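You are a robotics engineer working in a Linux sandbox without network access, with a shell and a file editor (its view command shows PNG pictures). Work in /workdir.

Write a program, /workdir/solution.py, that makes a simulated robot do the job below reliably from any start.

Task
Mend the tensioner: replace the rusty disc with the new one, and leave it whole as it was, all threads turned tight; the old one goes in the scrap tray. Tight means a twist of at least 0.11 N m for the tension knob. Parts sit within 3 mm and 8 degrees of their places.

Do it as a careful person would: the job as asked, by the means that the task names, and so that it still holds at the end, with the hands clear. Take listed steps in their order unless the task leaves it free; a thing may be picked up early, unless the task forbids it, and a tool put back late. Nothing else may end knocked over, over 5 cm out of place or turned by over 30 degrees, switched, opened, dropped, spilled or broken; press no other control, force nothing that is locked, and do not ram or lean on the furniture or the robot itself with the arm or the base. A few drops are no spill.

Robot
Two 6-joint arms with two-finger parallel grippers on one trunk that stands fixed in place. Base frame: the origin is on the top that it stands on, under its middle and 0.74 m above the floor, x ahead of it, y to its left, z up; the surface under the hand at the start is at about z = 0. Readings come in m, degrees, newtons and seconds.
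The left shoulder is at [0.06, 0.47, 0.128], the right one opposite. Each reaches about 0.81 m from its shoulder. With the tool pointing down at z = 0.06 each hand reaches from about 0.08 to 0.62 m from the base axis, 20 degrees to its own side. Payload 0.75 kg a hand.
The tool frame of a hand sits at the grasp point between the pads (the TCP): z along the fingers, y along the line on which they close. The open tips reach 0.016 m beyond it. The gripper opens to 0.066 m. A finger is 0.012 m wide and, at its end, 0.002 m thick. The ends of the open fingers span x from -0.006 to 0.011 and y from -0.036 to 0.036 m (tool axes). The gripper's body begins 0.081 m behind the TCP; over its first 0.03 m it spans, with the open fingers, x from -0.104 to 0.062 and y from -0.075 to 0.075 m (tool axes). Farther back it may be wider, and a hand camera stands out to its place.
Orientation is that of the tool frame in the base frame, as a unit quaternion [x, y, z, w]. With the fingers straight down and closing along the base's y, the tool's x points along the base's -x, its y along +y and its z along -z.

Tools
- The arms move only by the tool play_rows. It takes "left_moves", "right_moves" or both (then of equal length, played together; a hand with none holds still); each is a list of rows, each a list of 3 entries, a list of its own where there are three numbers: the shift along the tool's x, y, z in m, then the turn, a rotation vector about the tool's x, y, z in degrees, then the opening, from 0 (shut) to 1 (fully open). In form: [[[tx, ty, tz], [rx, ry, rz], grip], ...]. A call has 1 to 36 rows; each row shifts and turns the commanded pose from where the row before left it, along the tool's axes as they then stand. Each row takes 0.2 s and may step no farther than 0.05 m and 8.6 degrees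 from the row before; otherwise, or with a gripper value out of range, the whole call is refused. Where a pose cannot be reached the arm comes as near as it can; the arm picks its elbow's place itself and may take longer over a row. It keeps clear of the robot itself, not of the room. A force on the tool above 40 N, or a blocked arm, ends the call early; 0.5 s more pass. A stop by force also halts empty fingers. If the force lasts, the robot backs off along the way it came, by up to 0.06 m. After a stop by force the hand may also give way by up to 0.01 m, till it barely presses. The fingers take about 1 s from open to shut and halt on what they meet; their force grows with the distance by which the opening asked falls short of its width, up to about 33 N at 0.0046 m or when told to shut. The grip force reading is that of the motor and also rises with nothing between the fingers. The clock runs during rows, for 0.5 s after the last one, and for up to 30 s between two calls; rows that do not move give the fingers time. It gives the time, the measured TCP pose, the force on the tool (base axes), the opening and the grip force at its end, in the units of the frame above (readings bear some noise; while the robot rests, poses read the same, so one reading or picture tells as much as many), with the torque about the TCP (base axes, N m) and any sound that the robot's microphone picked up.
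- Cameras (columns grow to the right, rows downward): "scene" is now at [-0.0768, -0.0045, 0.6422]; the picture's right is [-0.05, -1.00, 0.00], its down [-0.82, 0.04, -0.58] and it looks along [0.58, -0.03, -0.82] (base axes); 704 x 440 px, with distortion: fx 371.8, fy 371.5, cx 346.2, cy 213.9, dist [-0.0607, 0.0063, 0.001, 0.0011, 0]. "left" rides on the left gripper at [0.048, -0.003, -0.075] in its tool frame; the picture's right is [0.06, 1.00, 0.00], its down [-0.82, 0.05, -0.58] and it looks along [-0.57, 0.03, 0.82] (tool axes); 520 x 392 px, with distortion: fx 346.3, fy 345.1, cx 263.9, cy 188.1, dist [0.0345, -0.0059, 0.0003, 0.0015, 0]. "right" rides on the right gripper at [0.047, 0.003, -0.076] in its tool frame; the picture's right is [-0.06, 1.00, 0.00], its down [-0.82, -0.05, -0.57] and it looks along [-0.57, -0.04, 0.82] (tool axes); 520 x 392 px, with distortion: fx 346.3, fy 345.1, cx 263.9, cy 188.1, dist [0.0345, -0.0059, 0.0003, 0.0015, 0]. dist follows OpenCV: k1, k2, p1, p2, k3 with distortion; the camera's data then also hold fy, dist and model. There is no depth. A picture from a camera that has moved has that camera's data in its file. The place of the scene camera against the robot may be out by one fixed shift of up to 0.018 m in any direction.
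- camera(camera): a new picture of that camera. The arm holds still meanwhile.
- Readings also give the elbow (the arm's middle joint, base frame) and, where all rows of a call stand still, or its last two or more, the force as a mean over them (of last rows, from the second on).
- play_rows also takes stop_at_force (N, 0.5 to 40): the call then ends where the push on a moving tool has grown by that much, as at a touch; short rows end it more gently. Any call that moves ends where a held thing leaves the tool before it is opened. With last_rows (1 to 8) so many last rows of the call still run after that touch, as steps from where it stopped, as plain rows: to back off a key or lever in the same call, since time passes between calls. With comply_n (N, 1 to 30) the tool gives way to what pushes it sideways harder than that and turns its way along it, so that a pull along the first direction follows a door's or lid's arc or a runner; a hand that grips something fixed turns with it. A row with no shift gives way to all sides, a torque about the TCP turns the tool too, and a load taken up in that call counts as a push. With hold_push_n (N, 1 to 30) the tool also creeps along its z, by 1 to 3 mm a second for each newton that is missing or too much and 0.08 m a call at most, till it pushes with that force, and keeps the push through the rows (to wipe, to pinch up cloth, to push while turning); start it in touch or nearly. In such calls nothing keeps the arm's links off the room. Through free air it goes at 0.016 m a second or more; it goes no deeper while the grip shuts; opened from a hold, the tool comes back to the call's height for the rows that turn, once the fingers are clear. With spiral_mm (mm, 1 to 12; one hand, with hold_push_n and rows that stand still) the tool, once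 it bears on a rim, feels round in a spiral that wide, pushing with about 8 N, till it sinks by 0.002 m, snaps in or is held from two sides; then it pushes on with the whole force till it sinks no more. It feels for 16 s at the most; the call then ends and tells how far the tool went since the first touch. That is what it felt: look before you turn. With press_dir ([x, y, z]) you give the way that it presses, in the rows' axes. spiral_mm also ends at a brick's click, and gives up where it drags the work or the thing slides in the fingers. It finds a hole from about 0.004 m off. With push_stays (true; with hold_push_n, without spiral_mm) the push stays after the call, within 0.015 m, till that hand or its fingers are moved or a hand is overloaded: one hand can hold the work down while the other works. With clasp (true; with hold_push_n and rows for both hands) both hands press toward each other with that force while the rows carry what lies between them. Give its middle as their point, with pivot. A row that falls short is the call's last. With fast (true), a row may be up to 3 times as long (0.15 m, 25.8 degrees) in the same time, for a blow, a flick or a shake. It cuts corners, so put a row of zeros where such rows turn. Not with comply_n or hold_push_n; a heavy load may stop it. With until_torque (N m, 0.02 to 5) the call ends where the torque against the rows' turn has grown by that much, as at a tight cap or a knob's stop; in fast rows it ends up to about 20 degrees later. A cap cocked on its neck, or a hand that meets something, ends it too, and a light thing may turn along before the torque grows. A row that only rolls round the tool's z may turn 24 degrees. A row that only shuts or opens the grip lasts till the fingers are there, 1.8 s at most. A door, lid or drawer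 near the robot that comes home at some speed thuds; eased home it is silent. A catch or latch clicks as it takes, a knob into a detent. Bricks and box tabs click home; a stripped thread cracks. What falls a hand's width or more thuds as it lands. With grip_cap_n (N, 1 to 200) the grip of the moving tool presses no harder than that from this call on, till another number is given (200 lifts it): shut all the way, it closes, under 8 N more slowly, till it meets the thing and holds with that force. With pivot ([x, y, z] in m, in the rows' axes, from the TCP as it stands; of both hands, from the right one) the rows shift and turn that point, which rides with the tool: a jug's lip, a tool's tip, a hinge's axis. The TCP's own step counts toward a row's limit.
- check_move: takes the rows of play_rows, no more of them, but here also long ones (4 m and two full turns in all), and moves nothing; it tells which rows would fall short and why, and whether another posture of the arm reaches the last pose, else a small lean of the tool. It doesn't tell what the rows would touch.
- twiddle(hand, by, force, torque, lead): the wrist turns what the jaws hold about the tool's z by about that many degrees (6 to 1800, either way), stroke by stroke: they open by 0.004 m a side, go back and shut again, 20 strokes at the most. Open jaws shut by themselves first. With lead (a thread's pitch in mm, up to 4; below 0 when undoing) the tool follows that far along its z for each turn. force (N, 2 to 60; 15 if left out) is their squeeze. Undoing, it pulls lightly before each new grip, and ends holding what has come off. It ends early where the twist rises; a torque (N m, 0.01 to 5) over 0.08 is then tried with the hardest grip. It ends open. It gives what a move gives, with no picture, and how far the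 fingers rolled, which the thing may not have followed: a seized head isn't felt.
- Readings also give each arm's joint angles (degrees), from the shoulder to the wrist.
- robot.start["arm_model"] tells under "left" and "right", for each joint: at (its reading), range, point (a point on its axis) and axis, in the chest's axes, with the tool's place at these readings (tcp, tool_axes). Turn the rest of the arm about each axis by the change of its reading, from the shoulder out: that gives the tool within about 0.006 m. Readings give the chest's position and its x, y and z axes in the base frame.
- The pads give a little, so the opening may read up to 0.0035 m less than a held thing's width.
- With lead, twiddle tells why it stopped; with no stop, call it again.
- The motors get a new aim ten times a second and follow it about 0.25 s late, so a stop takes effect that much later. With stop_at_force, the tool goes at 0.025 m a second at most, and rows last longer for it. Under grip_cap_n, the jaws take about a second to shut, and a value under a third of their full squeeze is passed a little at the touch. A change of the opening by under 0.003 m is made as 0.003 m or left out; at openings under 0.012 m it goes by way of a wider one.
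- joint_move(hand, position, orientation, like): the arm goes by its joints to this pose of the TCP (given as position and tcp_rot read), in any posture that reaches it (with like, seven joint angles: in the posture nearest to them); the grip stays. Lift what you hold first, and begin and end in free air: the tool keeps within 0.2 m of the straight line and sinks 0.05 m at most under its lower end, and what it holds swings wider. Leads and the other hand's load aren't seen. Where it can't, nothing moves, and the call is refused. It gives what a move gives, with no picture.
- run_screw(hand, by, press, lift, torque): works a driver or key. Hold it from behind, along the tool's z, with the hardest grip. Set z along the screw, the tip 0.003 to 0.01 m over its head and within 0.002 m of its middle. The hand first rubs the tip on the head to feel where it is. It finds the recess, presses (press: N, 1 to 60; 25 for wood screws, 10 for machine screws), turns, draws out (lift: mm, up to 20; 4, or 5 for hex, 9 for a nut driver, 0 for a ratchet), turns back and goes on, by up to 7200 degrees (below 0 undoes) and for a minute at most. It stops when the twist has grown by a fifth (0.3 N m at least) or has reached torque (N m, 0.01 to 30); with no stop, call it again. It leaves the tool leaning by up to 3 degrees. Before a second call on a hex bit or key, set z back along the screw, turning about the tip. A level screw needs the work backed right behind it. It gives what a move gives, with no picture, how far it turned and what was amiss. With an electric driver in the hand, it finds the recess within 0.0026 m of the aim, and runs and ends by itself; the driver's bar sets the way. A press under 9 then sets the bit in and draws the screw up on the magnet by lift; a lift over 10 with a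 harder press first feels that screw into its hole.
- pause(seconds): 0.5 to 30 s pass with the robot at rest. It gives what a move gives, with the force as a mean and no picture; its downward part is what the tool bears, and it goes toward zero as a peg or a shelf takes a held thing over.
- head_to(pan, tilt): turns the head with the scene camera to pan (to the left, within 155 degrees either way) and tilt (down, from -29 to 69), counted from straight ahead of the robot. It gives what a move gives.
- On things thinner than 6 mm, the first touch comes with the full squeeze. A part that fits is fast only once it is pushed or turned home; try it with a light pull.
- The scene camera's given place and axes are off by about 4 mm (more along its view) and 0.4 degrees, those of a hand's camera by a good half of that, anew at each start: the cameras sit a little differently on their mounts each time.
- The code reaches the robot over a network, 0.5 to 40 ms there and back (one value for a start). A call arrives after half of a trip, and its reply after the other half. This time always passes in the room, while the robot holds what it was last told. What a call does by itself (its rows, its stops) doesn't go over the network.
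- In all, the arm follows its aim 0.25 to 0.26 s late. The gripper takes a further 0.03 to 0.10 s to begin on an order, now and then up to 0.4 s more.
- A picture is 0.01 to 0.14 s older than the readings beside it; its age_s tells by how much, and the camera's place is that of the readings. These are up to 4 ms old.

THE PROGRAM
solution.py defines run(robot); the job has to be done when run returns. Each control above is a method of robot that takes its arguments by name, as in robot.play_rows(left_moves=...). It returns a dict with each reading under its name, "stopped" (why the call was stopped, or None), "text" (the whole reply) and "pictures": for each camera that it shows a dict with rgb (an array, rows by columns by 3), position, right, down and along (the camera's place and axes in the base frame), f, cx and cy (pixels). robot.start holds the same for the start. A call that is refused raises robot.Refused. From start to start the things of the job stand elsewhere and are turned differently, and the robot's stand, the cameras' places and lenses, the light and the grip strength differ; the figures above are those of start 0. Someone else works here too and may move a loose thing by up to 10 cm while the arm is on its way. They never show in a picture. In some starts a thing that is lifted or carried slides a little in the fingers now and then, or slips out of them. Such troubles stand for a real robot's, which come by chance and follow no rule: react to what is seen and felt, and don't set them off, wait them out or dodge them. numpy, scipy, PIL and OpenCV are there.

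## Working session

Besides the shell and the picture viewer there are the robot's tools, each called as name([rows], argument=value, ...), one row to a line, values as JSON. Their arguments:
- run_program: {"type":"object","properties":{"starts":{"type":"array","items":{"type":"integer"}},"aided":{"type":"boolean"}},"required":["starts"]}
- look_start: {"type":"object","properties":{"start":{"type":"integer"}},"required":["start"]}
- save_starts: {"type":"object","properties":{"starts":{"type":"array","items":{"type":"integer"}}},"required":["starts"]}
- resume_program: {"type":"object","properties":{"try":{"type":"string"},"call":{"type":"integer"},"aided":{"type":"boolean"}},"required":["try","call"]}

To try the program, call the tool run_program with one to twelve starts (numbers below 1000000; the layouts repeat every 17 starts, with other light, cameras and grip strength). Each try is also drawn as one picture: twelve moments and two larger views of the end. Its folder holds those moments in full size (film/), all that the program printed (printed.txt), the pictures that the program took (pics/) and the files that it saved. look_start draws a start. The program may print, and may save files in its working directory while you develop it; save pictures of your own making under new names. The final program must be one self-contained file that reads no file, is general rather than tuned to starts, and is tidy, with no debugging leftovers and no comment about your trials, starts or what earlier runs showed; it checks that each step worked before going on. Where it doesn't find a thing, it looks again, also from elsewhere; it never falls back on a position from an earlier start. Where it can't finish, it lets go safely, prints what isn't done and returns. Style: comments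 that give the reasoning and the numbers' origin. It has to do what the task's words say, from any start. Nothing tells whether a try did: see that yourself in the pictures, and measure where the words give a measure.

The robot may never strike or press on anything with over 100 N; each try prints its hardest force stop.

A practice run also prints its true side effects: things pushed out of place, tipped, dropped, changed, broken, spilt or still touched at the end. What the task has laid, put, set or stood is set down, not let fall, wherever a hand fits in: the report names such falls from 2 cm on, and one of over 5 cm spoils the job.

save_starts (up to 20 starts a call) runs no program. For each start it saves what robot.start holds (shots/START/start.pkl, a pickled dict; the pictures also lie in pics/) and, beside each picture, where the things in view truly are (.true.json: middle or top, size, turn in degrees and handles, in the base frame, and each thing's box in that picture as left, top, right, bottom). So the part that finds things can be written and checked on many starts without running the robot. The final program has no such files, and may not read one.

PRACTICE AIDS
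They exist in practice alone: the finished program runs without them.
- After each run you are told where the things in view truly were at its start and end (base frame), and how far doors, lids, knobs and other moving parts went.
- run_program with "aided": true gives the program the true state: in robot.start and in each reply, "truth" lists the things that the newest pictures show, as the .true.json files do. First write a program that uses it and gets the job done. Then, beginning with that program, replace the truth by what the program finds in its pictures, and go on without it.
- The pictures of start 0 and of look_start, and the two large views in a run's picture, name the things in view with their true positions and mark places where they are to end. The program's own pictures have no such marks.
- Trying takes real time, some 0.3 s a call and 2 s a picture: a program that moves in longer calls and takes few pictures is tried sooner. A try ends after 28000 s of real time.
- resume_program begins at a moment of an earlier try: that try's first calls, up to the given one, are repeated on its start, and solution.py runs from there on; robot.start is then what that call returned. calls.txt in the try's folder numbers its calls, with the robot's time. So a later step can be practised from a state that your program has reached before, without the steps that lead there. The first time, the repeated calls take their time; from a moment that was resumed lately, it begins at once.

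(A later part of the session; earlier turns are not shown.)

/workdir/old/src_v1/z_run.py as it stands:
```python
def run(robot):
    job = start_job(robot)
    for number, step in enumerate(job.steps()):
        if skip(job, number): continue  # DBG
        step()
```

```bash
cd /workdir && for s in 1 5 6; do echo "=== $s"; grep -v "       move" runs/014_start$s/dbg.txt | cut -c1-220 | tail -70; done
```

```text
=== 1
9   survey [0.265, -0.0922, 0.009] [0.0, 0.0, 0.0708] tray [0.2368, 0.1564, 0.013] new [0.226, -0.268, 0.019]
9 === step 1 12.4
9   room at new disc 0.0155
9 === step 2 12.4
11   deck [-0.08  0.25 -0.1 ] [ 0.    0.   -0.18] 94 0.52 [nan 1.  1.  0.9]
15   grip knob 20.6 [-0.11 -0.4  -0.03] w 0.0262 F [-0.8 -0.6 -0.2]
16   stroke 24.3 73.9333 [-1.6 -1.5  1.5] 0.0262
19   deck [ 0.22  0.38 -0.06] [ 0.   -0.   -1.06] 41 0.35 [nan  1.  1.  1.]
21   grip knob 31.4 [ 0.02 -0.43 -0.76] w 0.0255 F [-1.5 -0.9  1. ]
22   stroke 35.1 74.8667 [-1.7 -1.5  0.1] 0.0252
25   deck [ 0.22 -0.01 -0.04] [ 0.   -0.    0.45] 45 0.38 [nan  1.  1.  1.]
27   grip knob 41.7 [ 0.24 -0.64 -1.16] w 0.0256 F [-1.2 -1.3 -0.3]
28   stroke 45.4 75.8 [ 0.3 -0.1 -1.1] 0.0251
31   deck [-0.44  0.17 -0.05] [ 0.   -0.   -0.84] 47 0.39 [nan  1.  1.  1.]
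34   grip knob 53.4 [-0.2   0.33  0.12] w 0.026 F [0.  0.1 1.2]
35   stroke 57.1 76.7333 [ 0.4 -0.4  1.1] 0.026
38   deck [ 0.14 -0.12 -0.02] [ 0.   -0.    1.43] 53 0.43 [nan  1.  1.  1.]
40   grip knob 63.9 [-0.16 -0.88 -0.47] w 0.0261 F [0.4 1.7 2.1]
41   stroke 67.6 77.6667 [ 0.2  1.4 -2.3] 0.0259
44   deck [ 0.26  0.21 -0.03] [ 0.   -0.   -0.91] 53 0.43 [nan  1.  1.  1.]
47   grip knob 75.6 [ 0.3  -0.07  0.04] w 0.0251 F [-0.7 -0.7  0.6]
48   stroke 79.3 78.6 [-1.4 -2.5 -0.8] 0.0251
51   deck [-0.29 -0.3  -0.01] [ 0.  -0.  -0.4] 50 0.4 [nan  1.  1.  1.]
55   grip knob 88.6 [0.21 0.23 0.56] w 0.0259 F [ 1.7  0.3 -1. ]
56   stroke 92.3 79.0 [ 0.1  0.5 -0.9] 0.0259
57   pull [-0.5  1.6 -3.5]
60   park knob [0.198, -0.12, 0.009] -1.4349
62   in hand [ 0.28  0.   18.29] [ 0.37 -0.02 18.17] 18 0.51
65   touch [-1.13 -0.29 -0.01] F [-1.2 -1.8 -1.1]
68   seen knob 0.009 [ 0.33 -0.42  0.51] 29 0.6
68 === step 3 109.8
70   deck [ 0.32  0.29 -0.04] [ 0.   -0.    1.17] 92 0.61 [nan  1.  1.]
76   grip spring cup 120.3 [-0.07 -0.1  -0.28] w 0.0186 F [0.6 0.6 0.3]
77   park spring cup [0.35, -0.11, 0.009] -88.261
79   in hand [ 3.34  0.   19.64] [ 3.79 -0.22 20.26] 18 0.5
82   touch [ 0.24 -0.49  1.18] F [ 2.1 -0.5  1.6]
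85   seen spring cup 0.009 [ 0.09  0.65 -0.02] 32 0.67
85 === step 4 137.0
87   deck [-0.13 -0.43 -0.02] [-0.    0.    0.24] 76 0.5 [nan  1.  1.]
93   grip rusty disc 151.0 [-0.1  -0.51 -0.8 ] w 0.0296 F [0.4 1.9 1.7]
95   lower disc 0.029101972
101   grip rusty disc 160.9 [-0.4   0.19 -0.1 ] w 0.0296 F [ 0.5  1.7 -0.5]
103   lower disc 0.3544584
104   park rusty disc [0.198, -0.05, 0.009] -0.0211
105 !! play_rows 168.9 ['stopped in row 9 (right hand): the held thing left the tool; the commanded pose is now the measured one']
105 HITCH the rusty disc slipped
110   skew right [-0.16 -0.95  2.22] [ 0.    0.   -1.94] [-0.09  0.38 -0.38] [0. 0. 0. 0.]
112   skew right [-0.15 -0.98  2.32] [ 0.    0.   -1.86] [ 0.6   0.45 -0.07] [0. 0. 0. 0.]
114   survey [0.2659, -0.0916, 0.009] [0.0, 0.0, 0.0271] tray [0.2372, 0.1566, 0.013] new [0.226, -0.268, 0.019]
116 HITCH the rusty disc is not in sight
119   skew right [-0.09 -0.97  2.18] [ 0.    0.   -1.77] [-0.42  0.14 -0.1 ] [0. 0. 0. 0.]
121   skew right [-0.17 -0.94  2.26] [ 0.    0.   -1.86] [-0.36 -0.44  0.1 ] [0. 0. 0. 0.]
123   skew right [-0.11 -1.    2.25] [ 0.   0.  -1.6] [-0.53  0.16 -0.26] [0. 0. 0. 0.]
123   survey [0.2654, -0.0915, 0.009] [0.0, 0.0, 0.0142] tray [0.2368, 0.1574, 0.013] new [0.226, -0.268, 0.019]
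125 HITCH the rusty disc is not in sight
128   skew right [-0.1  -1.06  2.19] [ 0.   0.  -1.8] [-0.35  0.03  0.2 ] [0. 0. 0. 0.]
130   skew right [-0.19 -0.99  2.28] [ 0.    0.   -2.01] [ 0.3  -0.23  0.21] [0. 0. 0. 0.]
132   skew right [-0.07 -0.91  2.3 ] [ 0.   0.  -1.3] [ 0.29 -0.33 -0.71] [0. 0. 0. 0.]
132   survey [0.2658, -0.0918, 0.009] [0.0, 0.0, 0.0156] tray [0.237, 0.157, 0.013] new [0.226, -0.268, 0.019]
134 HITCH the rusty disc is not in sight
137   skew right [-0.14 -1.    2.24] [ 0.    0.   -1.92] [-0.3   0.41  0.62] [0. 0. 0. 0.]
139   skew right [-0.11 -0.98  2.32] [ 0.    0.   -1.86] [ 0.39 -0.31 -0.07] [0. 0. 0. 0.]
141   skew right [-0.08 -1.05  2.29] [ 0.    0.   -1.74] [-0.01  0.26 -0.12] [0. 0. 0. 0.]
141   survey [0.2657, -0.0915, 0.009] [0.0, 0.0, 0.0411] tray [0.237, 0.157, 0.013] new [0.226, -0.268, 0.019]
143 HITCH the rusty disc is not in sight
146   skew right [-0.05 -1.02  2.24] [ 0.    0.   -1.97] [-0.04 -0.01  0.24] [0. 0. 0. 0.]
148   skew right [-0.08 -0.99  2.25] [ 0.    0.   -1.85] [ 0.45 -0.35 -0.12] [0. 0. 0. 0.]
150   skew right [ 0.33 -0.86  2.52] [ 0.    0.   -1.11] [ 0.37 -0.3  -0.74] [0. 0. 0. 0.]
150   survey [0.2661, -0.0918, 0.009] [0.0, 0.0, 0.0404] tray [0.2372, 0.1566, 0.013] new [0.226, -0.268, 0.019]
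152 HITCH the rusty disc is not in sight
=== 5
67   deck [-0.21 -0.19 -0.09] [0.09 0.   0.27] 80 0.51 [nan  1.  1.]
72   grip spring cup 123.3 [ 0.07  0.26 -0.31] w 0.0187 F [-0.8 -2.  -0.1]
73   park spring cup [0.322, -0.13, 0.009] -89.9649
75   in hand [ 3.26  0.   19.68] [ 2.73  0.08 19.97] 20 0.56
78   touch [-0.37  0.07 -3.5 ] F [-0.9 -0.6  0.9]
81   seen spring cup 0.009 [-0.84 -0.91  0.26] 27 0.56
81 === step 4 140.6
83   deck [ 0.09 -0.    0.33] [ 0.05 -0.    0.16] 78 0.5 [nan  1.  1.]
87   grip rusty disc 152.0 [-0.55  0.19  0.34] w 0.0296 F [ 0.4 -0.6 -0.3]
89   lower disc 0.47402358
90   park rusty disc [0.326, -0.01, 0.009] -89.8051
92   in hand [ 3.9   0.   16.54] [ 3.76 -0.03 16.8 ] 37 1.0
95   touch [-0.25  0.64 -2.97] F [-1.5 -1.6 -0.1]
98   seen rusty disc 0.009 [-0.81 -0.86  0.99] 30 0.62
102   skew left [ 2.27 -2.04  1.7 ] [0.   0.   0.03] [-6.02  4.15 -0.03] [0. 0. 0. 0.]
104   skew left [ 2.35 -1.8   1.4 ] [0.   0.   0.37] [-4.74  2.86 -0.34] [0.04 0.   0.   0.  ]
104   fetch rusty disc left [0.3254, -0.0115, 0.01] -89.8051 0.0072
106   seen rusty disc 0.009 [ 0.41 -1.64 -0.22] 34 0.71
108   seen rusty disc 0.009 [-0.43 -0.2   0.34] 21 0.44
108 HITCH the rusty disc is not where it was
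113   skew right [ 1.8   1.83 -1.67] [0.   0.   4.34] [-1.46  0.77  0.23] [0. 0. 0. 0.]
115   skew right [ 1.88  1.68 -1.74] [0.   0.   4.07] [-1.13  0.42  0.27] [0. 0. 0. 0.]
117   skew right [ 1.79  1.67 -2.14] [0.   0.   3.86] [-1.04 -0.01  0.21] [0. 0. 0. 0.]
117   survey [0.2177, -0.0376, 0.0214] [ 4.77  2.94 -2.46] tray [0.2073, 0.1293, 0.013] new [0.16, -0.258, 0.019]
119       spot [ 0.33 -0.01  0.01] 0.99999905
121   seen rusty disc 0.009 [-3.29 -1.02  0.58] 48 1.0
123   fetch rusty disc left [0.3247, -0.011, 0.0096] -90.5875 0.0057
125   seen rusty disc 0.009 [ 0.89 -1.65  0.25] 34 0.71
127   seen rusty disc 0.009 [-0.24 -0.68  0.2 ] 22 0.46
127 HITCH the rusty disc is not where it was
132   skew right [ 1.96  1.78 -1.7 ] [0.   0.   4.05] [-0.25  1.04 -0.19] [0. 0. 0. 0.]
134   skew right [ 1.91  1.8  -1.69] [0.   0.   3.99] [0.01 0.42 0.06] [0. 0. 0. 0.]
136   skew right [ 2.33  2.   -1.71] [0.   0.   4.89] [ 0.07  0.57 -0.9 ] [0. 0. 0. 0.]
136   survey [0.2178, -0.0371, 0.0214] [ 4.78  2.98 -2.48] tray [0.2071, 0.1293, 0.013] new [0.16, -0.258, 0.019]
138       spot [ 0.33 -0.01  0.01] 0.99999905
140   seen rusty disc 0.009 [-3.38 -1.13  0.65] 48 1.0
142   fetch rusty disc left [0.3246, -0.0111, 0.0096] -90.6079 0.0058
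144   seen rusty disc 0.009 [ 1.37 -1.57  0.19] 44 0.92
146   seen rusty disc 0.009 [-0.56 -0.57  0.26] 23 0.48
146 HITCH the rusty disc is not where it was
151   skew right [ 1.87  1.83 -1.62] [0.   0.   4.06] [-0.28  0.27  0.83] [0. 0. 0. 0.]
153   skew right [ 2.    1.74 -1.65] [0.   0.   4.37] [ 0.08 -0.34 -0.31] [0. 0. 0. 0.]
155   skew right [ 2.48  2.17 -1.53] [0.   0.   5.13] [ 0.21 -0.17 -0.77] [0. 0. 0. 0.]
155   survey [0.2179, -0.0372, 0.0215] [ 4.82  2.98 -2.47] tray [0.2077, 0.1294, 0.013] new [0.16, -0.258, 0.019]
157       spot [ 0.33 -0.01  0.01] 0.99999905
159   seen rusty disc 0.009 [-3.33 -0.92  0.64] 41 0.85
161   fetch rusty disc left [0.3247, -0.0109, 0.0096] -90.5968 0.0057
163   seen rusty disc 0.009 [ 1.03 -1.79  0.18] 40 0.83
165   seen rusty disc 0.009 [-0.62 -0.31  0.29] 23 0.48
165 HITCH the rusty disc is not where it was
171   skew right [ 2.01  1.84 -1.67] [0.   0.   3.95] [-0.55  0.85  1.19] [0. 0. 0. 0.]
173   skew right [ 1.87  1.72 -1.63] [0.   0.   4.32] [-0.36  0.36 -0.37] [0. 0. 0. 0.]
175   skew right [ 1.84  1.8  -1.99] [0.   0.   4.07] [-0.37 -0.33  0.25] [0. 0. 0. 0.]
175   survey [0.2176, -0.0376, 0.0215] [ 4.81  2.99 -2.41] tray [0.2073, 0.1293, 0.013] new [0.16, -0.258, 0.019]
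177       spot [ 0.33 -0.01  0.01] 0.99999905
179   seen rusty disc 0.009 [-3.52 -0.94  0.61] 48 1.0
181   fetch rusty disc left [0.3245, -0.0109, 0.0096] -90.5398 0.006
183   seen rusty disc 0.009 [ 1.39 -2.08  0.22] 37 0.77
185   seen rusty disc 0.009 [-0.39 -0.05  0.23] 21 0.44
185 HITCH the rusty disc is not where it was
191   skew right [ 1.96  1.77 -1.63] [0.   0.   3.97] [0.01 1.29 0.1 ] [0. 0. 0. 0.]
193   skew right [ 1.79  1.68 -1.76] [0.   0.   3.87] [0.07 0.39 0.1 ] [0. 0. 0. 0.]
195   skew right [ 1.72  1.71 -2.02] [0.   0.   3.99] [ 0.3  -0.2  -0.12] [0. 0. 0. 0.]
195   survey [0.218, -0.0378, 0.0214] [ 4.77  2.97 -2.48] tray [0.2076, 0.1293, 0.013] new [0.16, -0.258, 0.019]
197       spot [ 0.33 -0.01  0.01] 0.99999905
199   seen rusty disc 0.009 [-2.99 -1.11  0.59] 48 1.0
201   fetch rusty disc left [0.325, -0.0111, 0.0096] -90.6061 0.0054
203   seen rusty disc 0.009 [ 0.78 -1.88  0.23] 38 0.79
205   seen rusty disc 0.009 [-0.53 -0.28  0.18] 19 0.4
205 HITCH the rusty disc is not where it was
=== 6
9 === step 2 14.3
11   deck [ 0.01 -0.11 -0.02] [0.   0.   0.02] 92 0.51 [nan 1.  1.  0.9]
17   grip knob 25.6 [ 0.58  0.41 -0.98] w 0.0262 F [-1.3 -1.   0.4]
18   stroke 29.3 73.9333 [-0.2 -0.2 -3.3] 0.0262
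21   deck [ 0.26 -0.02 -0.03] [ 0.    0.   -0.88] 44 0.37 [nan  1.  1.  1.]
24   grip knob 37.3 [ 0.25 -1.21 -0.18] w 0.0253 F [0.7 3.1 0.1]
25   stroke 41.0 74.8667 [ 1.2  3.7 -0.4] 0.0252
28   deck [-0.45 -0.12  0.04] [-0.    0.    0.28] 49 0.4 [nan  1.  1.  1.]
31   grip knob 49.0 [0.9  0.17 0.49] w 0.0255 F [0.6 1.8 3.4]
32   stroke 52.8 75.8 [ 0.5 -0.4 -0.3] 0.025
35   deck [-0.82  0.09 -0.01] [ 0.   -0.   -0.39] 45 0.37 [nan  1.  1.  1.]
37   grip knob 59.4 [ 0.29  0.66 -0.09] w 0.0261 F [1.6 3.3 0.6]
38   stroke 63.2 76.7333 [ 0.2 -1.1  1.2] 0.026
41   deck [-0.79 -0.66 -0.02] [-0.   -0.    0.23] 44 0.35 [nan  1.  1.  1.]
43   grip knob 70.0 [-0.3   1.2  -0.08] w 0.0258 F [2.1 2.5 0.4]
44   stroke 73.8 77.6667 [-1.8 -1.  -0.5] 0.0256
47   deck [-0.21 -1.29 -0.03] [ 0.   -0.   -0.68] 44 0.35 [nan  1.  1.  1.]
50   grip knob 82.0 [ 0.09  0.3  -0.48] w 0.0252 F [-0.8  0.1  0.4]
51   stroke 85.8 78.6 [-0.8  1.3  0.2] 0.0252
54   deck [ 0.22  0.29 -0.02] [ 0.   -0.    0.05] 45 0.34 [nan  1.  1.  1.]
56   grip knob 92.6 [ 0.41  0.6  -0.76] w 0.0261 F [ 1.3  1.8 -0.9]
57   stroke 96.3 79.0 [-0.2 -0.7 -0.1] 0.0261
58   pull [ 0.6  1.5 -3.4]
61   park knob [0.194, -0.11, 0.009] -1.1325
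63   in hand [ 0.69  0.   19.61] [ 1.1  -0.07 19.54] 21 0.6
66   touch [-0.5   0.34 -0.27] F [-0.3  1.7  0.3]
69   seen knob 0.009 [ 0.51 -0.11  0.58] 30 0.62
69 === step 3 114.1
71   deck [ 0.19 -0.3  -0.  ] [-0.   0.   0.9] 80 0.55 [nan  1.  1.]
77   grip spring cup 125.0 [-0.7   0.29 -0.36] w 0.0187 F [-0.2 -1.2 -1. ]
78   park spring cup [0.358, -0.06, 0.009] 87.7695
80   in hand [ 3.99  0.   19.71] [ 4.33  0.17 20.4 ] 21 0.57
83   touch [-0.66 -0.18  0.89] F [-1.  -2.3 -0.1]
86   seen spring cup 0.009 [-0.05 -0.51 -0.12] 34 0.71
86 === step 4 142.1
88   deck [-0.28 -0.03  0.04] [-0.   -0.    0.02] 77 0.51 [nan 1.  0.9]
91   grip rusty disc 152.0 [-0.08  0.46 -0.02] w 0.0297 F [-0.4  1.   0.1]
93   lower disc 0.013528176
101   grip rusty disc 164.8 [0.72 0.16 0.58] w 0.0297 F [-1.6 -0.6  0.1]
103   lower disc 0.37597814
104   park rusty disc [0.198, -0.05, 0.009] -0.2145
106   in hand [ 2.61  0.   16.87] [ 2.72 -0.05 16.47] 37 0.97
109   touch [-0.28  0.44 -0.54] F [ 0.4 -0.2  0. ]
112   seen rusty disc 0.009 [ 0.78 -0.26  0.44] 48 1.0
116   skew left [0.95 3.31 1.31] [0.   0.   1.06] [-5.36 -5.12 -1.06] [0. 0. 0. 0.]
118   skew left [0.74 3.23 1.82] [0.   0.   0.27] [-5.22 -4.65  0.8 ] [0. 0. 0. 0.]
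118   fetch rusty disc left [0.1991, -0.0507, 0.0094] -0.2145 0.0092
120   seen rusty disc 0.009 [-3.8  -2.17 -0.37] 48 1.0
121 !! play_rows 197.2 ["left hand out of reach, approached as far as the arm can: row 3 (row 3: the arm would meet the robot's body; short by 0.007 m and 0.0 degrees)"]
121 HITCH the left arm did not get through
122 !! play_rows 198.7 ["left hand out of reach, approached as far as the arm can: row 5 (row 5: the arm would meet the robot's body; short by 0.007 m and 0.0 degrees)"]
122 HITCH the left arm did not get through
127   skew right [ 1.   -0.38 -3.45] [ 0.    0.   -1.49] [1.08 0.52 0.3 ] [0. 0. 0. 0.]
129   skew right [ 0.86 -0.19 -3.51] [ 0.   0.  -1.5] [ 0.83 -0.28  0.01] [0. 0. 0. 0.]
131   skew right [ 1.45 -0.26 -3.14] [0.   0.   0.05] [ 0.79  0.22 -1.56] [0. 0. 0. 0.]
131   survey [0.2673, -0.0455, 0.009] [0.0, 0.0, -0.2743] tray [0.255, 0.235, 0.013] new [0.216, -0.188, 0.019]
132   fetch rusty disc left [0.1953, -0.0529, 0.0091] -0.2743 0.0088
133 !! play_rows 220.6 ["left hand out of reach, approached as far as the arm can: row 18 (row 18: the arm would meet the robot's body; short by 0.016 m and 0.0 degrees)"]
133 HITCH the left arm did not get through
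134 !! play_rows 221.7 ["left hand out of reach, approached as far as the arm can: row 3 (row 3: the arm would meet the robot's body; short by 0.008 m and 0.0 degrees)"]
134 HITCH the left arm did not get through
135 !! play_rows 223.3 ["left hand out of reach, approached as far as the arm can: row 5 (row 5: the arm would meet the robot's body; short by 0.01 m and 1.0 degrees)"]
135 HITCH the left arm did not get through
139   skew right [ 1.04 -0.4  -3.36] [ 0.    0.   -1.46] [-0.17  0.25  1.51] [0. 0. 0. 0.]
141   skew right [ 0.98 -0.2  -3.44] [ 0.    0.   -1.69] [-0.39 -0.41  0.24] [0. 0. 0. 0.]
143   skew right [ 1.72 -0.34 -3.02] [0.   0.   0.17] [ 0.03  0.44 -1.87] [0. 0. 0. 0.]
143   survey [0.2673, -0.0451, 0.009] [0.0, 0.0, -0.2175] tray [0.255, 0.235, 0.013] new [0.216, -0.188, 0.019]
144   fetch rusty disc left [0.1953, -0.0529, 0.0091] -0.2175 0.0088
145 !! play_rows 243.1 ["left hand out of reach, approached as far as the arm can: row 18 (row 18: the arm would meet the robot's body; short by 0.014 m and 0.0 degrees)"]
145 HITCH the left arm did not get through
```

```bash
cd /workdir && sed -n 195,345p src/d_job.py
```

```text
        """The hand's least distance from the deck, from other parts and from what stands behind the mat."""
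        points = apply(tool, hand_points(width))
        gaps = [deck_distance(self.deck, points).min()]
        if self.mat is not None:
            gaps.append(GRID[self.mat][:, 0].max() + 10 * MM - points[:, 0].max())
        for other in self.loose(part):
            beside = apart(points, other.place[:3, 3]) - other.radius
            gaps.append(np.maximum(beside, points[:, 2] - other.place[2, 3] - other.height).min())
        return min(gaps)

    def approach(self, hand, part, place):
        """A part's frame at a place, turned so that a hand has room to grip it there."""
        x, y, _ = place[:3, 3] - hand.shoulder
        yaws = heading(self.deck) + np.array([0, 30, -30, 60, -60, 88, -88]) * DEG
        frames = [pose(place[:3, 3], turn(z=yaw)) for yaw in yaws if abs(np.arctan2(y, x) - yaw) < ROLL_END - 5 * DEG]
        return max(frames, key=lambda frame: min(self.room_to_grip(part, frame), 12 * MM))

    def room_to_grip(self, part, frame):
        return self.clearance(part.grasp(frame), 2 * part.radius + GAP + 3 * MM, part)

    def safe_height(self):
        """Of the TCP, with the fingertips and what they hold well over the knobs."""
        top = 0.15 if self.deck is None else apply(self.deck, np.concatenate(deck_hull()))[:, 2].max()
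        return top + TIP + 16 * MM

    def travel(self, hand, goal):
        """Go to a pose: low, but over pegs, tray and parts, where the way is free; else over the knobs."""
        part = hand.held
        for height in (TIP + 55 * MM, self.safe_height()):
            up, over = (hand.eased(raised(end, max(height - end[2, 3], 0))) for end in (hand.tool, goal))
            way = [between(up, over, share) for share in np.linspace(0, 1, 12)]
            if min(self.clearance(tool, hand.width, part) for tool in way) > 15 * MM:
                break
        corners = [corner for corner, end in ((up, hand.tool), (over, goal)) if (corner - end)[2, 3] > 3 * MM]
        hand.move(*corners, goal, pace=(25 if part else 40) * MM)

    def rise(self, hand):
        """Draw the hand back along its axis, which is the post's where it works there."""
        missing = self.safe_height() - hand.tool[2, 3]
        if missing > 3 * MM:
            hand.move(hand.eased(hand.tool @ pose(-missing * UP)), pace=15 * MM, free=False)
        if hand is self.right and hand.joints[5] < -15 * DEG:
            self.face_deck()                               # else the short way round passes the wrist's end

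    def withdraw(self, hand):
        """Go up and aside, out of the head camera's view and of the other arm's way."""
        aside = pose((0.25, 0.4 * np.sign(hand.shoulder[1]), 0.28), DOWNWARD)
        if apart(hand.tool[:3, 3], aside[:3, 3]) > 30 * MM:
            self.rise(hand)
            hand.move(aside, pace=48 * MM)

    def ready(self, hand):
        """Make way for a hand, and calibrate it before its first use."""
        self.withdraw(self.left if hand is self.right else self.right)
        if hand.side not in self.calibrated:
            hand.shift -= self.calibrate(hand)[0]

    # -- picking up ----------------------------------------------------------
    def over_post(self, part):
        """Bring the open right hand over the post, and see where that is now."""
        hand = self.right
        hand.opening_to(2 * part.radius + GAP)
        self.travel(hand, hand_at(self.on_post(POST_TOP), 24 * MM, part.ahead))
        picture = hand.look()
        self.track_deck(picture)
        return picture

    def take_off(self, part):
        """Lift a part off the post."""
        hand = self.right
        picture = self.over_post(part)
        seat = self.on_post(part.seat)
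        if part is self.knob:
            self.unscrew()
        elif part is self.cup:
            self.grip_on_post(part, seat)
        elif rust_shares(picture, self.deck)[self.post] > 0.3:
            self.part_discs(seat)
        else:
            part.place, part.lost = seat, True
            raise Hitch(f"the {part.name} is not on the post")
        self.slide_to(-16 * MM)
        part.on_post = False
        self.face_deck()

    def grip_on_post(self, part, seat):
        self.right.settle(part.grasp(seat), 0.7 * MM)
        self.right.look()  # DBG
        if not self.right.grip(part, seat):
            part.place, part.lost = seat, True
            raise Hitch(f"the {part.name} is not on the post")

    def slide_to(self, depth):
        """Move the held part along the post until it is sunk by so much."""
        hand = self.right
        hand.move(hand.tool @ pose((depth - self.sunk()) * UP), pace=8 * MM, free=False)

    def part_discs(self, seat):
        """Lift the rusty disc most of the way, and see that the disc under it has stayed."""
        hand = self.right
        for _ in range(3):
            self.grip_on_post(self.old, seat)
            self.slide_to(9 * MM)
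            if lower_disc_seen(hand.look(), seat):
                return
            self.slide_to(POST_TOP - DISC_SEAT - 2 * MM)
            hand.let_go()
            self.old.tips += 0.6 * MM
        self.old.tips -= 1.8 * MM
        raise Hitch("the two discs do not part")

    def fetch(self, hand, part):
        """Pick a part up from the table."""
        frame = self.approach(hand, part, part.place)
        dbg("  fetch", part.name, hand.side, frame[:3, 3], heading(frame) / DEG, self.room_to_grip(part, frame))  # DBG
        hand.opening_to(2 * part.radius + GAP + 3 * MM)
        self.travel(hand, hand.eased(raised(part.grasp(frame), 60 * MM)))
        for height, reach in ((25 * MM, 20), (6 * MM, 12), (None, 8)):
            found = self.sight(hand, part, frame, reach)
            if found is not None:
                part.place = frame = found
            elif height:                                   # from closest, the hand's shadow may hide it
                part.lost = True
                raise Hitch(f"the {part.name} is not where it was")
            if height:
                hand.move(raised(part.grasp(frame), height), pace=15 * MM)
        if frame[2, 3] + part.height < MAT_TOP + 8 * MM:
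            # A disc that lies flat is only caught with the fingertips right on the mat.
            hand.settle(hand_at(frame, 4 * MM, part.ahead), 1.5 * MM)
            hand.touch_down(hand_at(frame, 0, part.ahead))
        else:
            hand.settle(part.grasp(frame))
        hand.look()  # DBG
        if not hand.grip(part, frame):
            part.lost = True
            raise Hitch(f"the {part.name} was missed")
        hand.move(raised(hand.tool, 22 * MM), pace=8 * MM, free=False)
        hand.check_load(hand.look())

    def pick(self, hand, part):
        self.ready(hand)
        if part.on_post:
            self.take_off(part)
        else:
            self.fetch(hand, part)

    # -- putting down --------------------------------------------------------
    def free_spot(self, part, hands):
        """The nearest free place on the mat where all these hands can grip a part."""
        room = np.minimum(self.room, deck_distance(self.deck, GRID + MAT_TOP * UP))
        for other in self.loose(part):
```

```bash
cd /workdir && cat src/c_arm.py src/c_hand.py src/z_run.py
```

```text
# ---------------------------------------------------------------------------
# Moving: the joints are soft and have friction, so each trails its command by
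# an angle that depends on the way it turns. That lag is learnt on the way and
# added to the commands.
# ---------------------------------------------------------------------------
FULL_OPENING = 66 * MM
DOWNWARD = np.diag([-1.0, 1.0, -1.0])    # tool axes in an upright thing's frame
DRIVEN = [0, 1, 3, 4, 5, 6]              # the six real joints among the seven listed
# Per joint, from commanded against read angles: half the width of its dead
# band, and how its middle shifts per metre that the hand is farther out than 0.3 m.
DEAD_BAND = np.array([0.18, 1.05, 0.38, 0.17, 0.22, 0.25]) * DEG
SAG = np.array([0, -3.5, 0.9, 0, 0, 0]) * DEG
REACH = 0.565                            # level, from the shoulder: the elbow is then bent by 35 degrees
MAST = 0.169                             # check_move refuses an arm that passes the mast any closer
BEARS = 4.5                              # N; a free hand reads up to about 3


class Hitch(Exception):
    """Something did not go as planned; the step may be tried again."""


class Arm:
    def __init__(self, robot, side):
        self.robot, self.side = robot, side
        model, chest = robot.start["arm_model"][side], np.array(robot.start["chest position"])
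        self.zero = np.radians(model["at"])[DRIVEN]
        self.points = np.array(model["point"])[DRIVEN] + chest
        self.axes = unit(np.array(model["axis"])[DRIVEN])
        self.home = pose(model["tcp"] + chest, Rotation.from_matrix(np.transpose(model["tool_axes"])).as_matrix())
        self.shoulder = self.points[1]
        # The true hand is turned about its TCP and shifted against the readings.
        self.skew, self.shift = np.eye(3), np.zeros(3)
        # Per joint: the middle and half width of its dead band, and their covariance.
        self.lag = np.c_[np.zeros(6), DEAD_BAND]
        self.doubt = np.tile(np.diag([0.25 * DEG, 0.07 * DEG]) ** 2, (6, 1, 1))
        self.note(robot.start)
        self.aim, self.opening = self.read, 1.0

    def note(self, reply):
        def value(name):
            return reply[f"{self.side}_{name}"]
        self.reply = reply
        self.read = pose(value("position"), Rotation.from_quat(value("tcp_rot")).as_matrix())
        self.joints = self.solve(self.read, np.radians(value("joint angles"))[DRIVEN])
        self.width = value("grip_width")
        self.force, self.torque = np.array(value("contact_force")), np.array(value("ft_torque"))

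    @property
    def tool(self):
        """Where the hand truly is."""
        return pose(self.read[:3, 3] + self.shift, self.skew @ self.read[:3, :3])

    def as_read(self, frame):
        return pose(frame[:3, 3] - self.shift, self.skew.T @ frame[:3, :3])

    def forward(self, joints):
        """The tool's pose and the Jacobian at some joint angles."""
        frame, lines = np.eye(4), []
        for point, axis, angle in zip(self.points, self.axes, joints - self.zero):
            lines.append((apply(frame, point), frame[:3, :3] @ axis))
            axes = cv2.Rodrigues(axis * angle)[0]
            frame = frame @ pose(point - axes @ point, axes)
        frame = frame @ self.home
        origins, axes = np.moveaxis(lines, 1, 0)
        return frame, np.c_[np.cross(axes, frame[:3, 3] - origins), axes].T

    def solve(self, frame, joints):
        for _ in range(25):
            now, jacobian = self.forward(joints)
            miss = np.r_[frame[:3, 3] - now[:3, 3], rotvec(frame[:3, :3] @ now[:3, :3].T)]
            if np.abs(miss).max() < 1e-5:
                break
            step = np.linalg.solve(jacobian.T @ jacobian + 1e-6 * np.eye(6), jacobian.T @ miss)
            joints = joints + np.clip(step, -0.3, 0.3)
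        return joints

    def stretch(self, goal):
        """From shoulder to wrist: 0.606 m with the arm straight, 0.57 with the elbow at 40 degrees."""
        return np.linalg.norm(apply(goal @ inv(self.home), self.points[4]) - self.shoulder)

    def eased(self, goal):
        """A pose on the way, leaning outward as far as it takes to keep the elbow bent."""
        axis = unit(np.cross(goal[:3, 3] - self.shoulder, UP))
        for angle in np.arange(20) * DEG:
            leaning = pose(goal[:3, 3], turn(*(angle * axis)) @ goal[:3, :3])
            if self.stretch(leaning) < 0.572:
                break
        return leaning

    def reaches(self, points, margin=0.0):
        """Which points on the table the upright hand gets to, with the forearm clear of the head's mast."""
        out = (points - self.shoulder)[..., :2]
        part = np.clip(-out @ self.shoulder[:2] / (out ** 2).sum(-1), 0, 1)
        passes = np.linalg.norm(self.shoulder[:2] + part[..., None] * out, axis=-1)
        return (np.linalg.norm(out, axis=-1) < REACH - margin) & (passes > MAST + margin)

    def command(self, joints, way=0):
        """The pose to command so that the joints come to these angles, turning this way."""
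        out = apart(self.forward(joints)[0][:3, 3], self.shoulder) - 0.3
        return self.forward(joints + SAG * out + self.lag[:, 0] + way * self.lag[:, 1])[0]

    def play(self, rows, **options):
        """Play rows; False if one of the options stopped them."""
        for first in range(0, len(rows), 36):
            self.note(self.robot.play_rows(**{f"{self.side}_moves": rows[first:first + 36]}, **options))
            stopped, short = self.reply["stopped"], "out of reach" in self.reply["text"]
            if stopped or short or "hold_push_n" in options:
                # A stop sets the command to the measured pose; otherwise it is only guessed.
                self.aim = self.read if stopped else self.command(self.joints)
                self.doubt[:, 0, 0] += ((0.15 if stopped else 0.6) * DEG) ** 2
            if short or (stopped and ("limit" in stopped or "block" in stopped)):
                raise Hitch(f"the {self.side} arm did not get through")
            if stopped:
                return False
        return True

    def rows_to(self, goal):
        """Rows that take the command to a pose."""
        shift, spin = apply(inv(self.aim), goal[:3, 3]), rotvec(inv(self.aim) @ goal)
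        count = int(max(np.linalg.norm(shift) / 0.049, np.linalg.norm(spin) / (8.5 * DEG))) + 1
        self.aim = goal
        return [[(turn(*(-spin * k / count)) @ shift / count).tolist(), (spin / count / DEG).tolist(), self.opening]
                for k in range(count)]

    def move(self, *goals, pace=35 * MM, free=True, rest=True):
        """Go straight from goal to goal, by pace a row at most.

        free: nothing is touched, so what is missing at the end is lag to learn.
        rest: end in the middle of the dead band, where the joints do not creep.
        """
        if max(map(self.stretch, goals)) > 0.59:
            raise Hitch(f"a place is too far for the {self.side} arm")
        rows, joints, here = [], self.joints, self.read
        for goal in map(self.as_read, goals):
            shift, spin = (goal - here)[:3, 3], rotvec(inv(here) @ goal)
            count = int(1.5 * max(np.linalg.norm(shift) / pace, np.linalg.norm(spin) / (7.5 * DEG))) + 2
            for part in np.linspace(0, 1, count + 1)[1:]:
                ahead = self.solve(between(here, goal, part * part * (3 - 2 * part)), joints)   # eased
                way = np.clip((ahead - joints) / (0.02 * DEG), -1, 1)
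                joints = ahead
                rows += self.rows_to(self.command(joints, way))
            here = goal
        rows += self.still() + (self.rows_to(self.command(joints)) if rest else [])
        travel = np.linalg.norm((here - self.read)[:3, 3])
        self.doubt += np.diag([0.02 * DEG + travel * 0.8 * DEG, 0.005 * DEG + travel * 0.3 * DEG]) ** 2
        if self.play(rows) and free:
            for k in np.flatnonzero(np.abs(way) > 0.9):        # a Kalman step for each joint that ran
                seen = np.array([1, way[k]])
                gain = self.doubt[k] @ seen / (seen @ self.doubt[k] @ seen + (0.14 * DEG) ** 2)
                self.lag[k] += gain * np.clip(joints[k] - self.joints[k], -1 * DEG, 1 * DEG)
                self.doubt[k] -= np.outer(gain, seen @ self.doubt[k])
        dbg("       move", self.side[0], len(rows), self.miss(goals[-1]) / MM, "F", self.force, "" if free else "*")  # DBG

    def miss(self, goal):
        return (goal - self.tool)[:3, 3]

    def settle(self, goal, within=1 * MM, tries=4):
        """Go to a pose in free air and correct until the readings agree."""
        for _ in range(tries):
            if np.linalg.norm(self.miss(goal)) < within:
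                return
            self.move(goal, pace=15 * MM)
        if np.linalg.norm(self.miss(goal)) > 4 * MM:
            raise Hitch(f"the {self.side} hand does not come to its place")

    def press(self, goal):
        """Go slowly down to a pose; True if the hand then bears on something."""
        self.move(goal, pace=4 * MM, free=False, rest=False)
        return self.force[2] > BEARS

    def lean(self, offset=np.zeros(3)):
        """Rows that aim at an offset from where the arm is, inside the dead band.

        A blocked arm then pushes with about 0.7 N a millimetre; a free one only creeps.
        """
        return self.rows_to(self.command(self.solve(pose(offset) @ self.read, self.joints)))

    def still(self, count=1):
        return [[[0, 0, 0], [0, 0, 0], self.opening]] * count

    def rolling(self, angle, pace=23.5 * DEG):
        """Rows that turn about the tool's own axis; positive is clockwise seen from above."""
        count = int(abs(angle) / pace) + 1
        self.aim = self.aim @ pose(axes=turn(z=angle))
        return [[[0, 0, 0], [0, 0, angle / count / DEG], self.opening]] * count

    def opening_to(self, width):
        """A row that lasts until the fingers are there."""
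        self.opening = min(width / FULL_OPENING, 1.0)
        return self.still()


# ---------------------------------------------------------------------------
# A hand with its camera, and the parts that it handles.
# ---------------------------------------------------------------------------
GRIP = 22                # N: firm, as the parts are hard
GAP = 9 * MM             # by so much the open jaws are wider than a part


def given_frame(data):
    axes = np.transpose([data["right"], data["down"], data["along"]])
    return pose(data["position"], Rotation.from_matrix(axes).as_matrix())


def hand_at(frame, tips, ahead=0.0):
    """The tool pose over an upright frame, fingertips at a height, its axis at tool x = ahead."""
    return frame @ pose((ahead, 0, tips + TIP), DOWNWARD)


class Part:
    """A loose part: how it looks, where it sits on the post and how it is held."""

    def __init__(self, name, rings, colour, seat, tips, ahead=PAD):
        self.name, self.rings, self.colour, self.seat = name, rings, colour, seat
        self.tips = tips              # height of the fingertips over its underside
        self.ahead = ahead            # its axis along the tool's x
        self.radius, self.height = rings.max(0)
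        self.on_post = True
        self.place = None             # its pose, or where it was last known, while it is off the post
        self.lost = False

    @property
    def shape(self):
        return round_shape(self.rings, self.colour, "mat" if self.colour == "not mat" else "not " + self.colour)

    def grasp(self, frame):
        return hand_at(frame, self.tips, self.ahead)

    def fills(self, width):
        """Whether jaws this wide hold it; the pads give by up to 3.5 mm."""
        return -3.6 * MM < width - 2 * self.radius < 1.5 * MM


class Hand(Arm):
    def __init__(self, robot, side):
        self.held = self.in_hand = None
        super().__init__(robot, side)
        data = robot.start["pictures"][side]
        self.gains = white_balance(data["rgb"])
        # The camera sits some millimetres off its given place; the fingers in its picture tell where.
        given = inv(self.read) @ given_frame(data)
        slack = np.r_[[5 * MM] * 3, [0.2 * DEG] * 3]
        tool, _, _ = fit(Picture(data, given, self.gains), finger_shape(self.width), pose(), slack, 20)
        self.mount = inv(tool) @ given

    def look(self):
        data = self.robot.camera(camera=self.side)["pictures"][self.side]
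        picture = Picture(data, self.tool @ self.mount, self.gains)
        hide_fingers(picture, self.tool, self.width)
        keep(self, data)  # DBG
        return picture

    def play(self, rows, **options):
        done, part = super().play(rows, **options), self.held
        if part and ("left the tool" in self.reply["text"] or not part.fills(self.width)):
            part.place, part.lost, self.held = pose(self.load[:3, 3]), True, None
            raise Hitch(f"the {part.name} slipped")
        return done

    @property
    def load(self):
        """The held part's pose."""
        return self.tool @ self.in_hand

    def holding_at(self, frame):
        """The tool pose that brings the held part to a frame."""
        return frame @ pose(axes=DOWNWARD) @ pose(-self.in_hand[:3, 3])

    def grip(self, part, frame, force=GRIP):
        """Shut the jaws on a part that stands at a frame; False if it is not between them."""
        self.play(self.opening_to(0) * 2, grip_cap_n=force)
        dbg("  grip", part.name, self.reply["time"], self.miss(part.grasp(frame)) / MM, "w", self.width, "F", self.force)  # DBG
        if part.fills(self.width):
            ahead, _, depth = apply(inv(self.tool), frame[:3, 3])
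            self.held, self.in_hand = part, pose((ahead, 0, depth), DOWNWARD)     # the jaws centre it
        return self.held is part

    def let_go(self):
        width = 2 * self.held.radius + GAP if self.held else max(self.width + 3 * MM, 34 * MM)
        self.held = None
        self.play(self.lean() + self.opening_to(width))

    def check_load(self, picture):
        """See where the held part sits between the jaws: it may have slid."""
        slack = np.r_[2 * MM, 0.3 * MM, 0.5 * MM, 0, 0, 0]
        frame, good, share = fit(picture, self.held.shape, self.load, slack, 10)
        dbg("  in hand", self.in_hand[:3, 3] / MM, (inv(self.tool) @ frame)[:3, 3] / MM, good, round(share, 2))  # DBG
        if good >= 12 and share > 0.33:
            self.in_hand = inv(self.tool) @ frame

    def touch_down(self, goal):
        """Lower the hand until it bears, and ease off. Returns how far above the goal that was."""
        for beyond in (1.5 * MM, 4 * MM, 7 * MM):
            if self.press(raised(goal, -beyond)):
                break
        self.play(self.lean())
        dbg("  touch", self.miss(goal) / MM, "F", self.force)  # DBG
        return -self.miss(goal)[2]


def run(robot):
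    job = Job(robot)
    job = start_job(job)  # DBG
    steps = job.steps()
    for number, (_, step) in enumerate(steps):
        if skip(job, number): continue  # DBG
        if not job.persist(step):
            print("Not done: " + "; ".join(name for name, _ in steps[number:]) + ".")
            return
    print("Done.")
```

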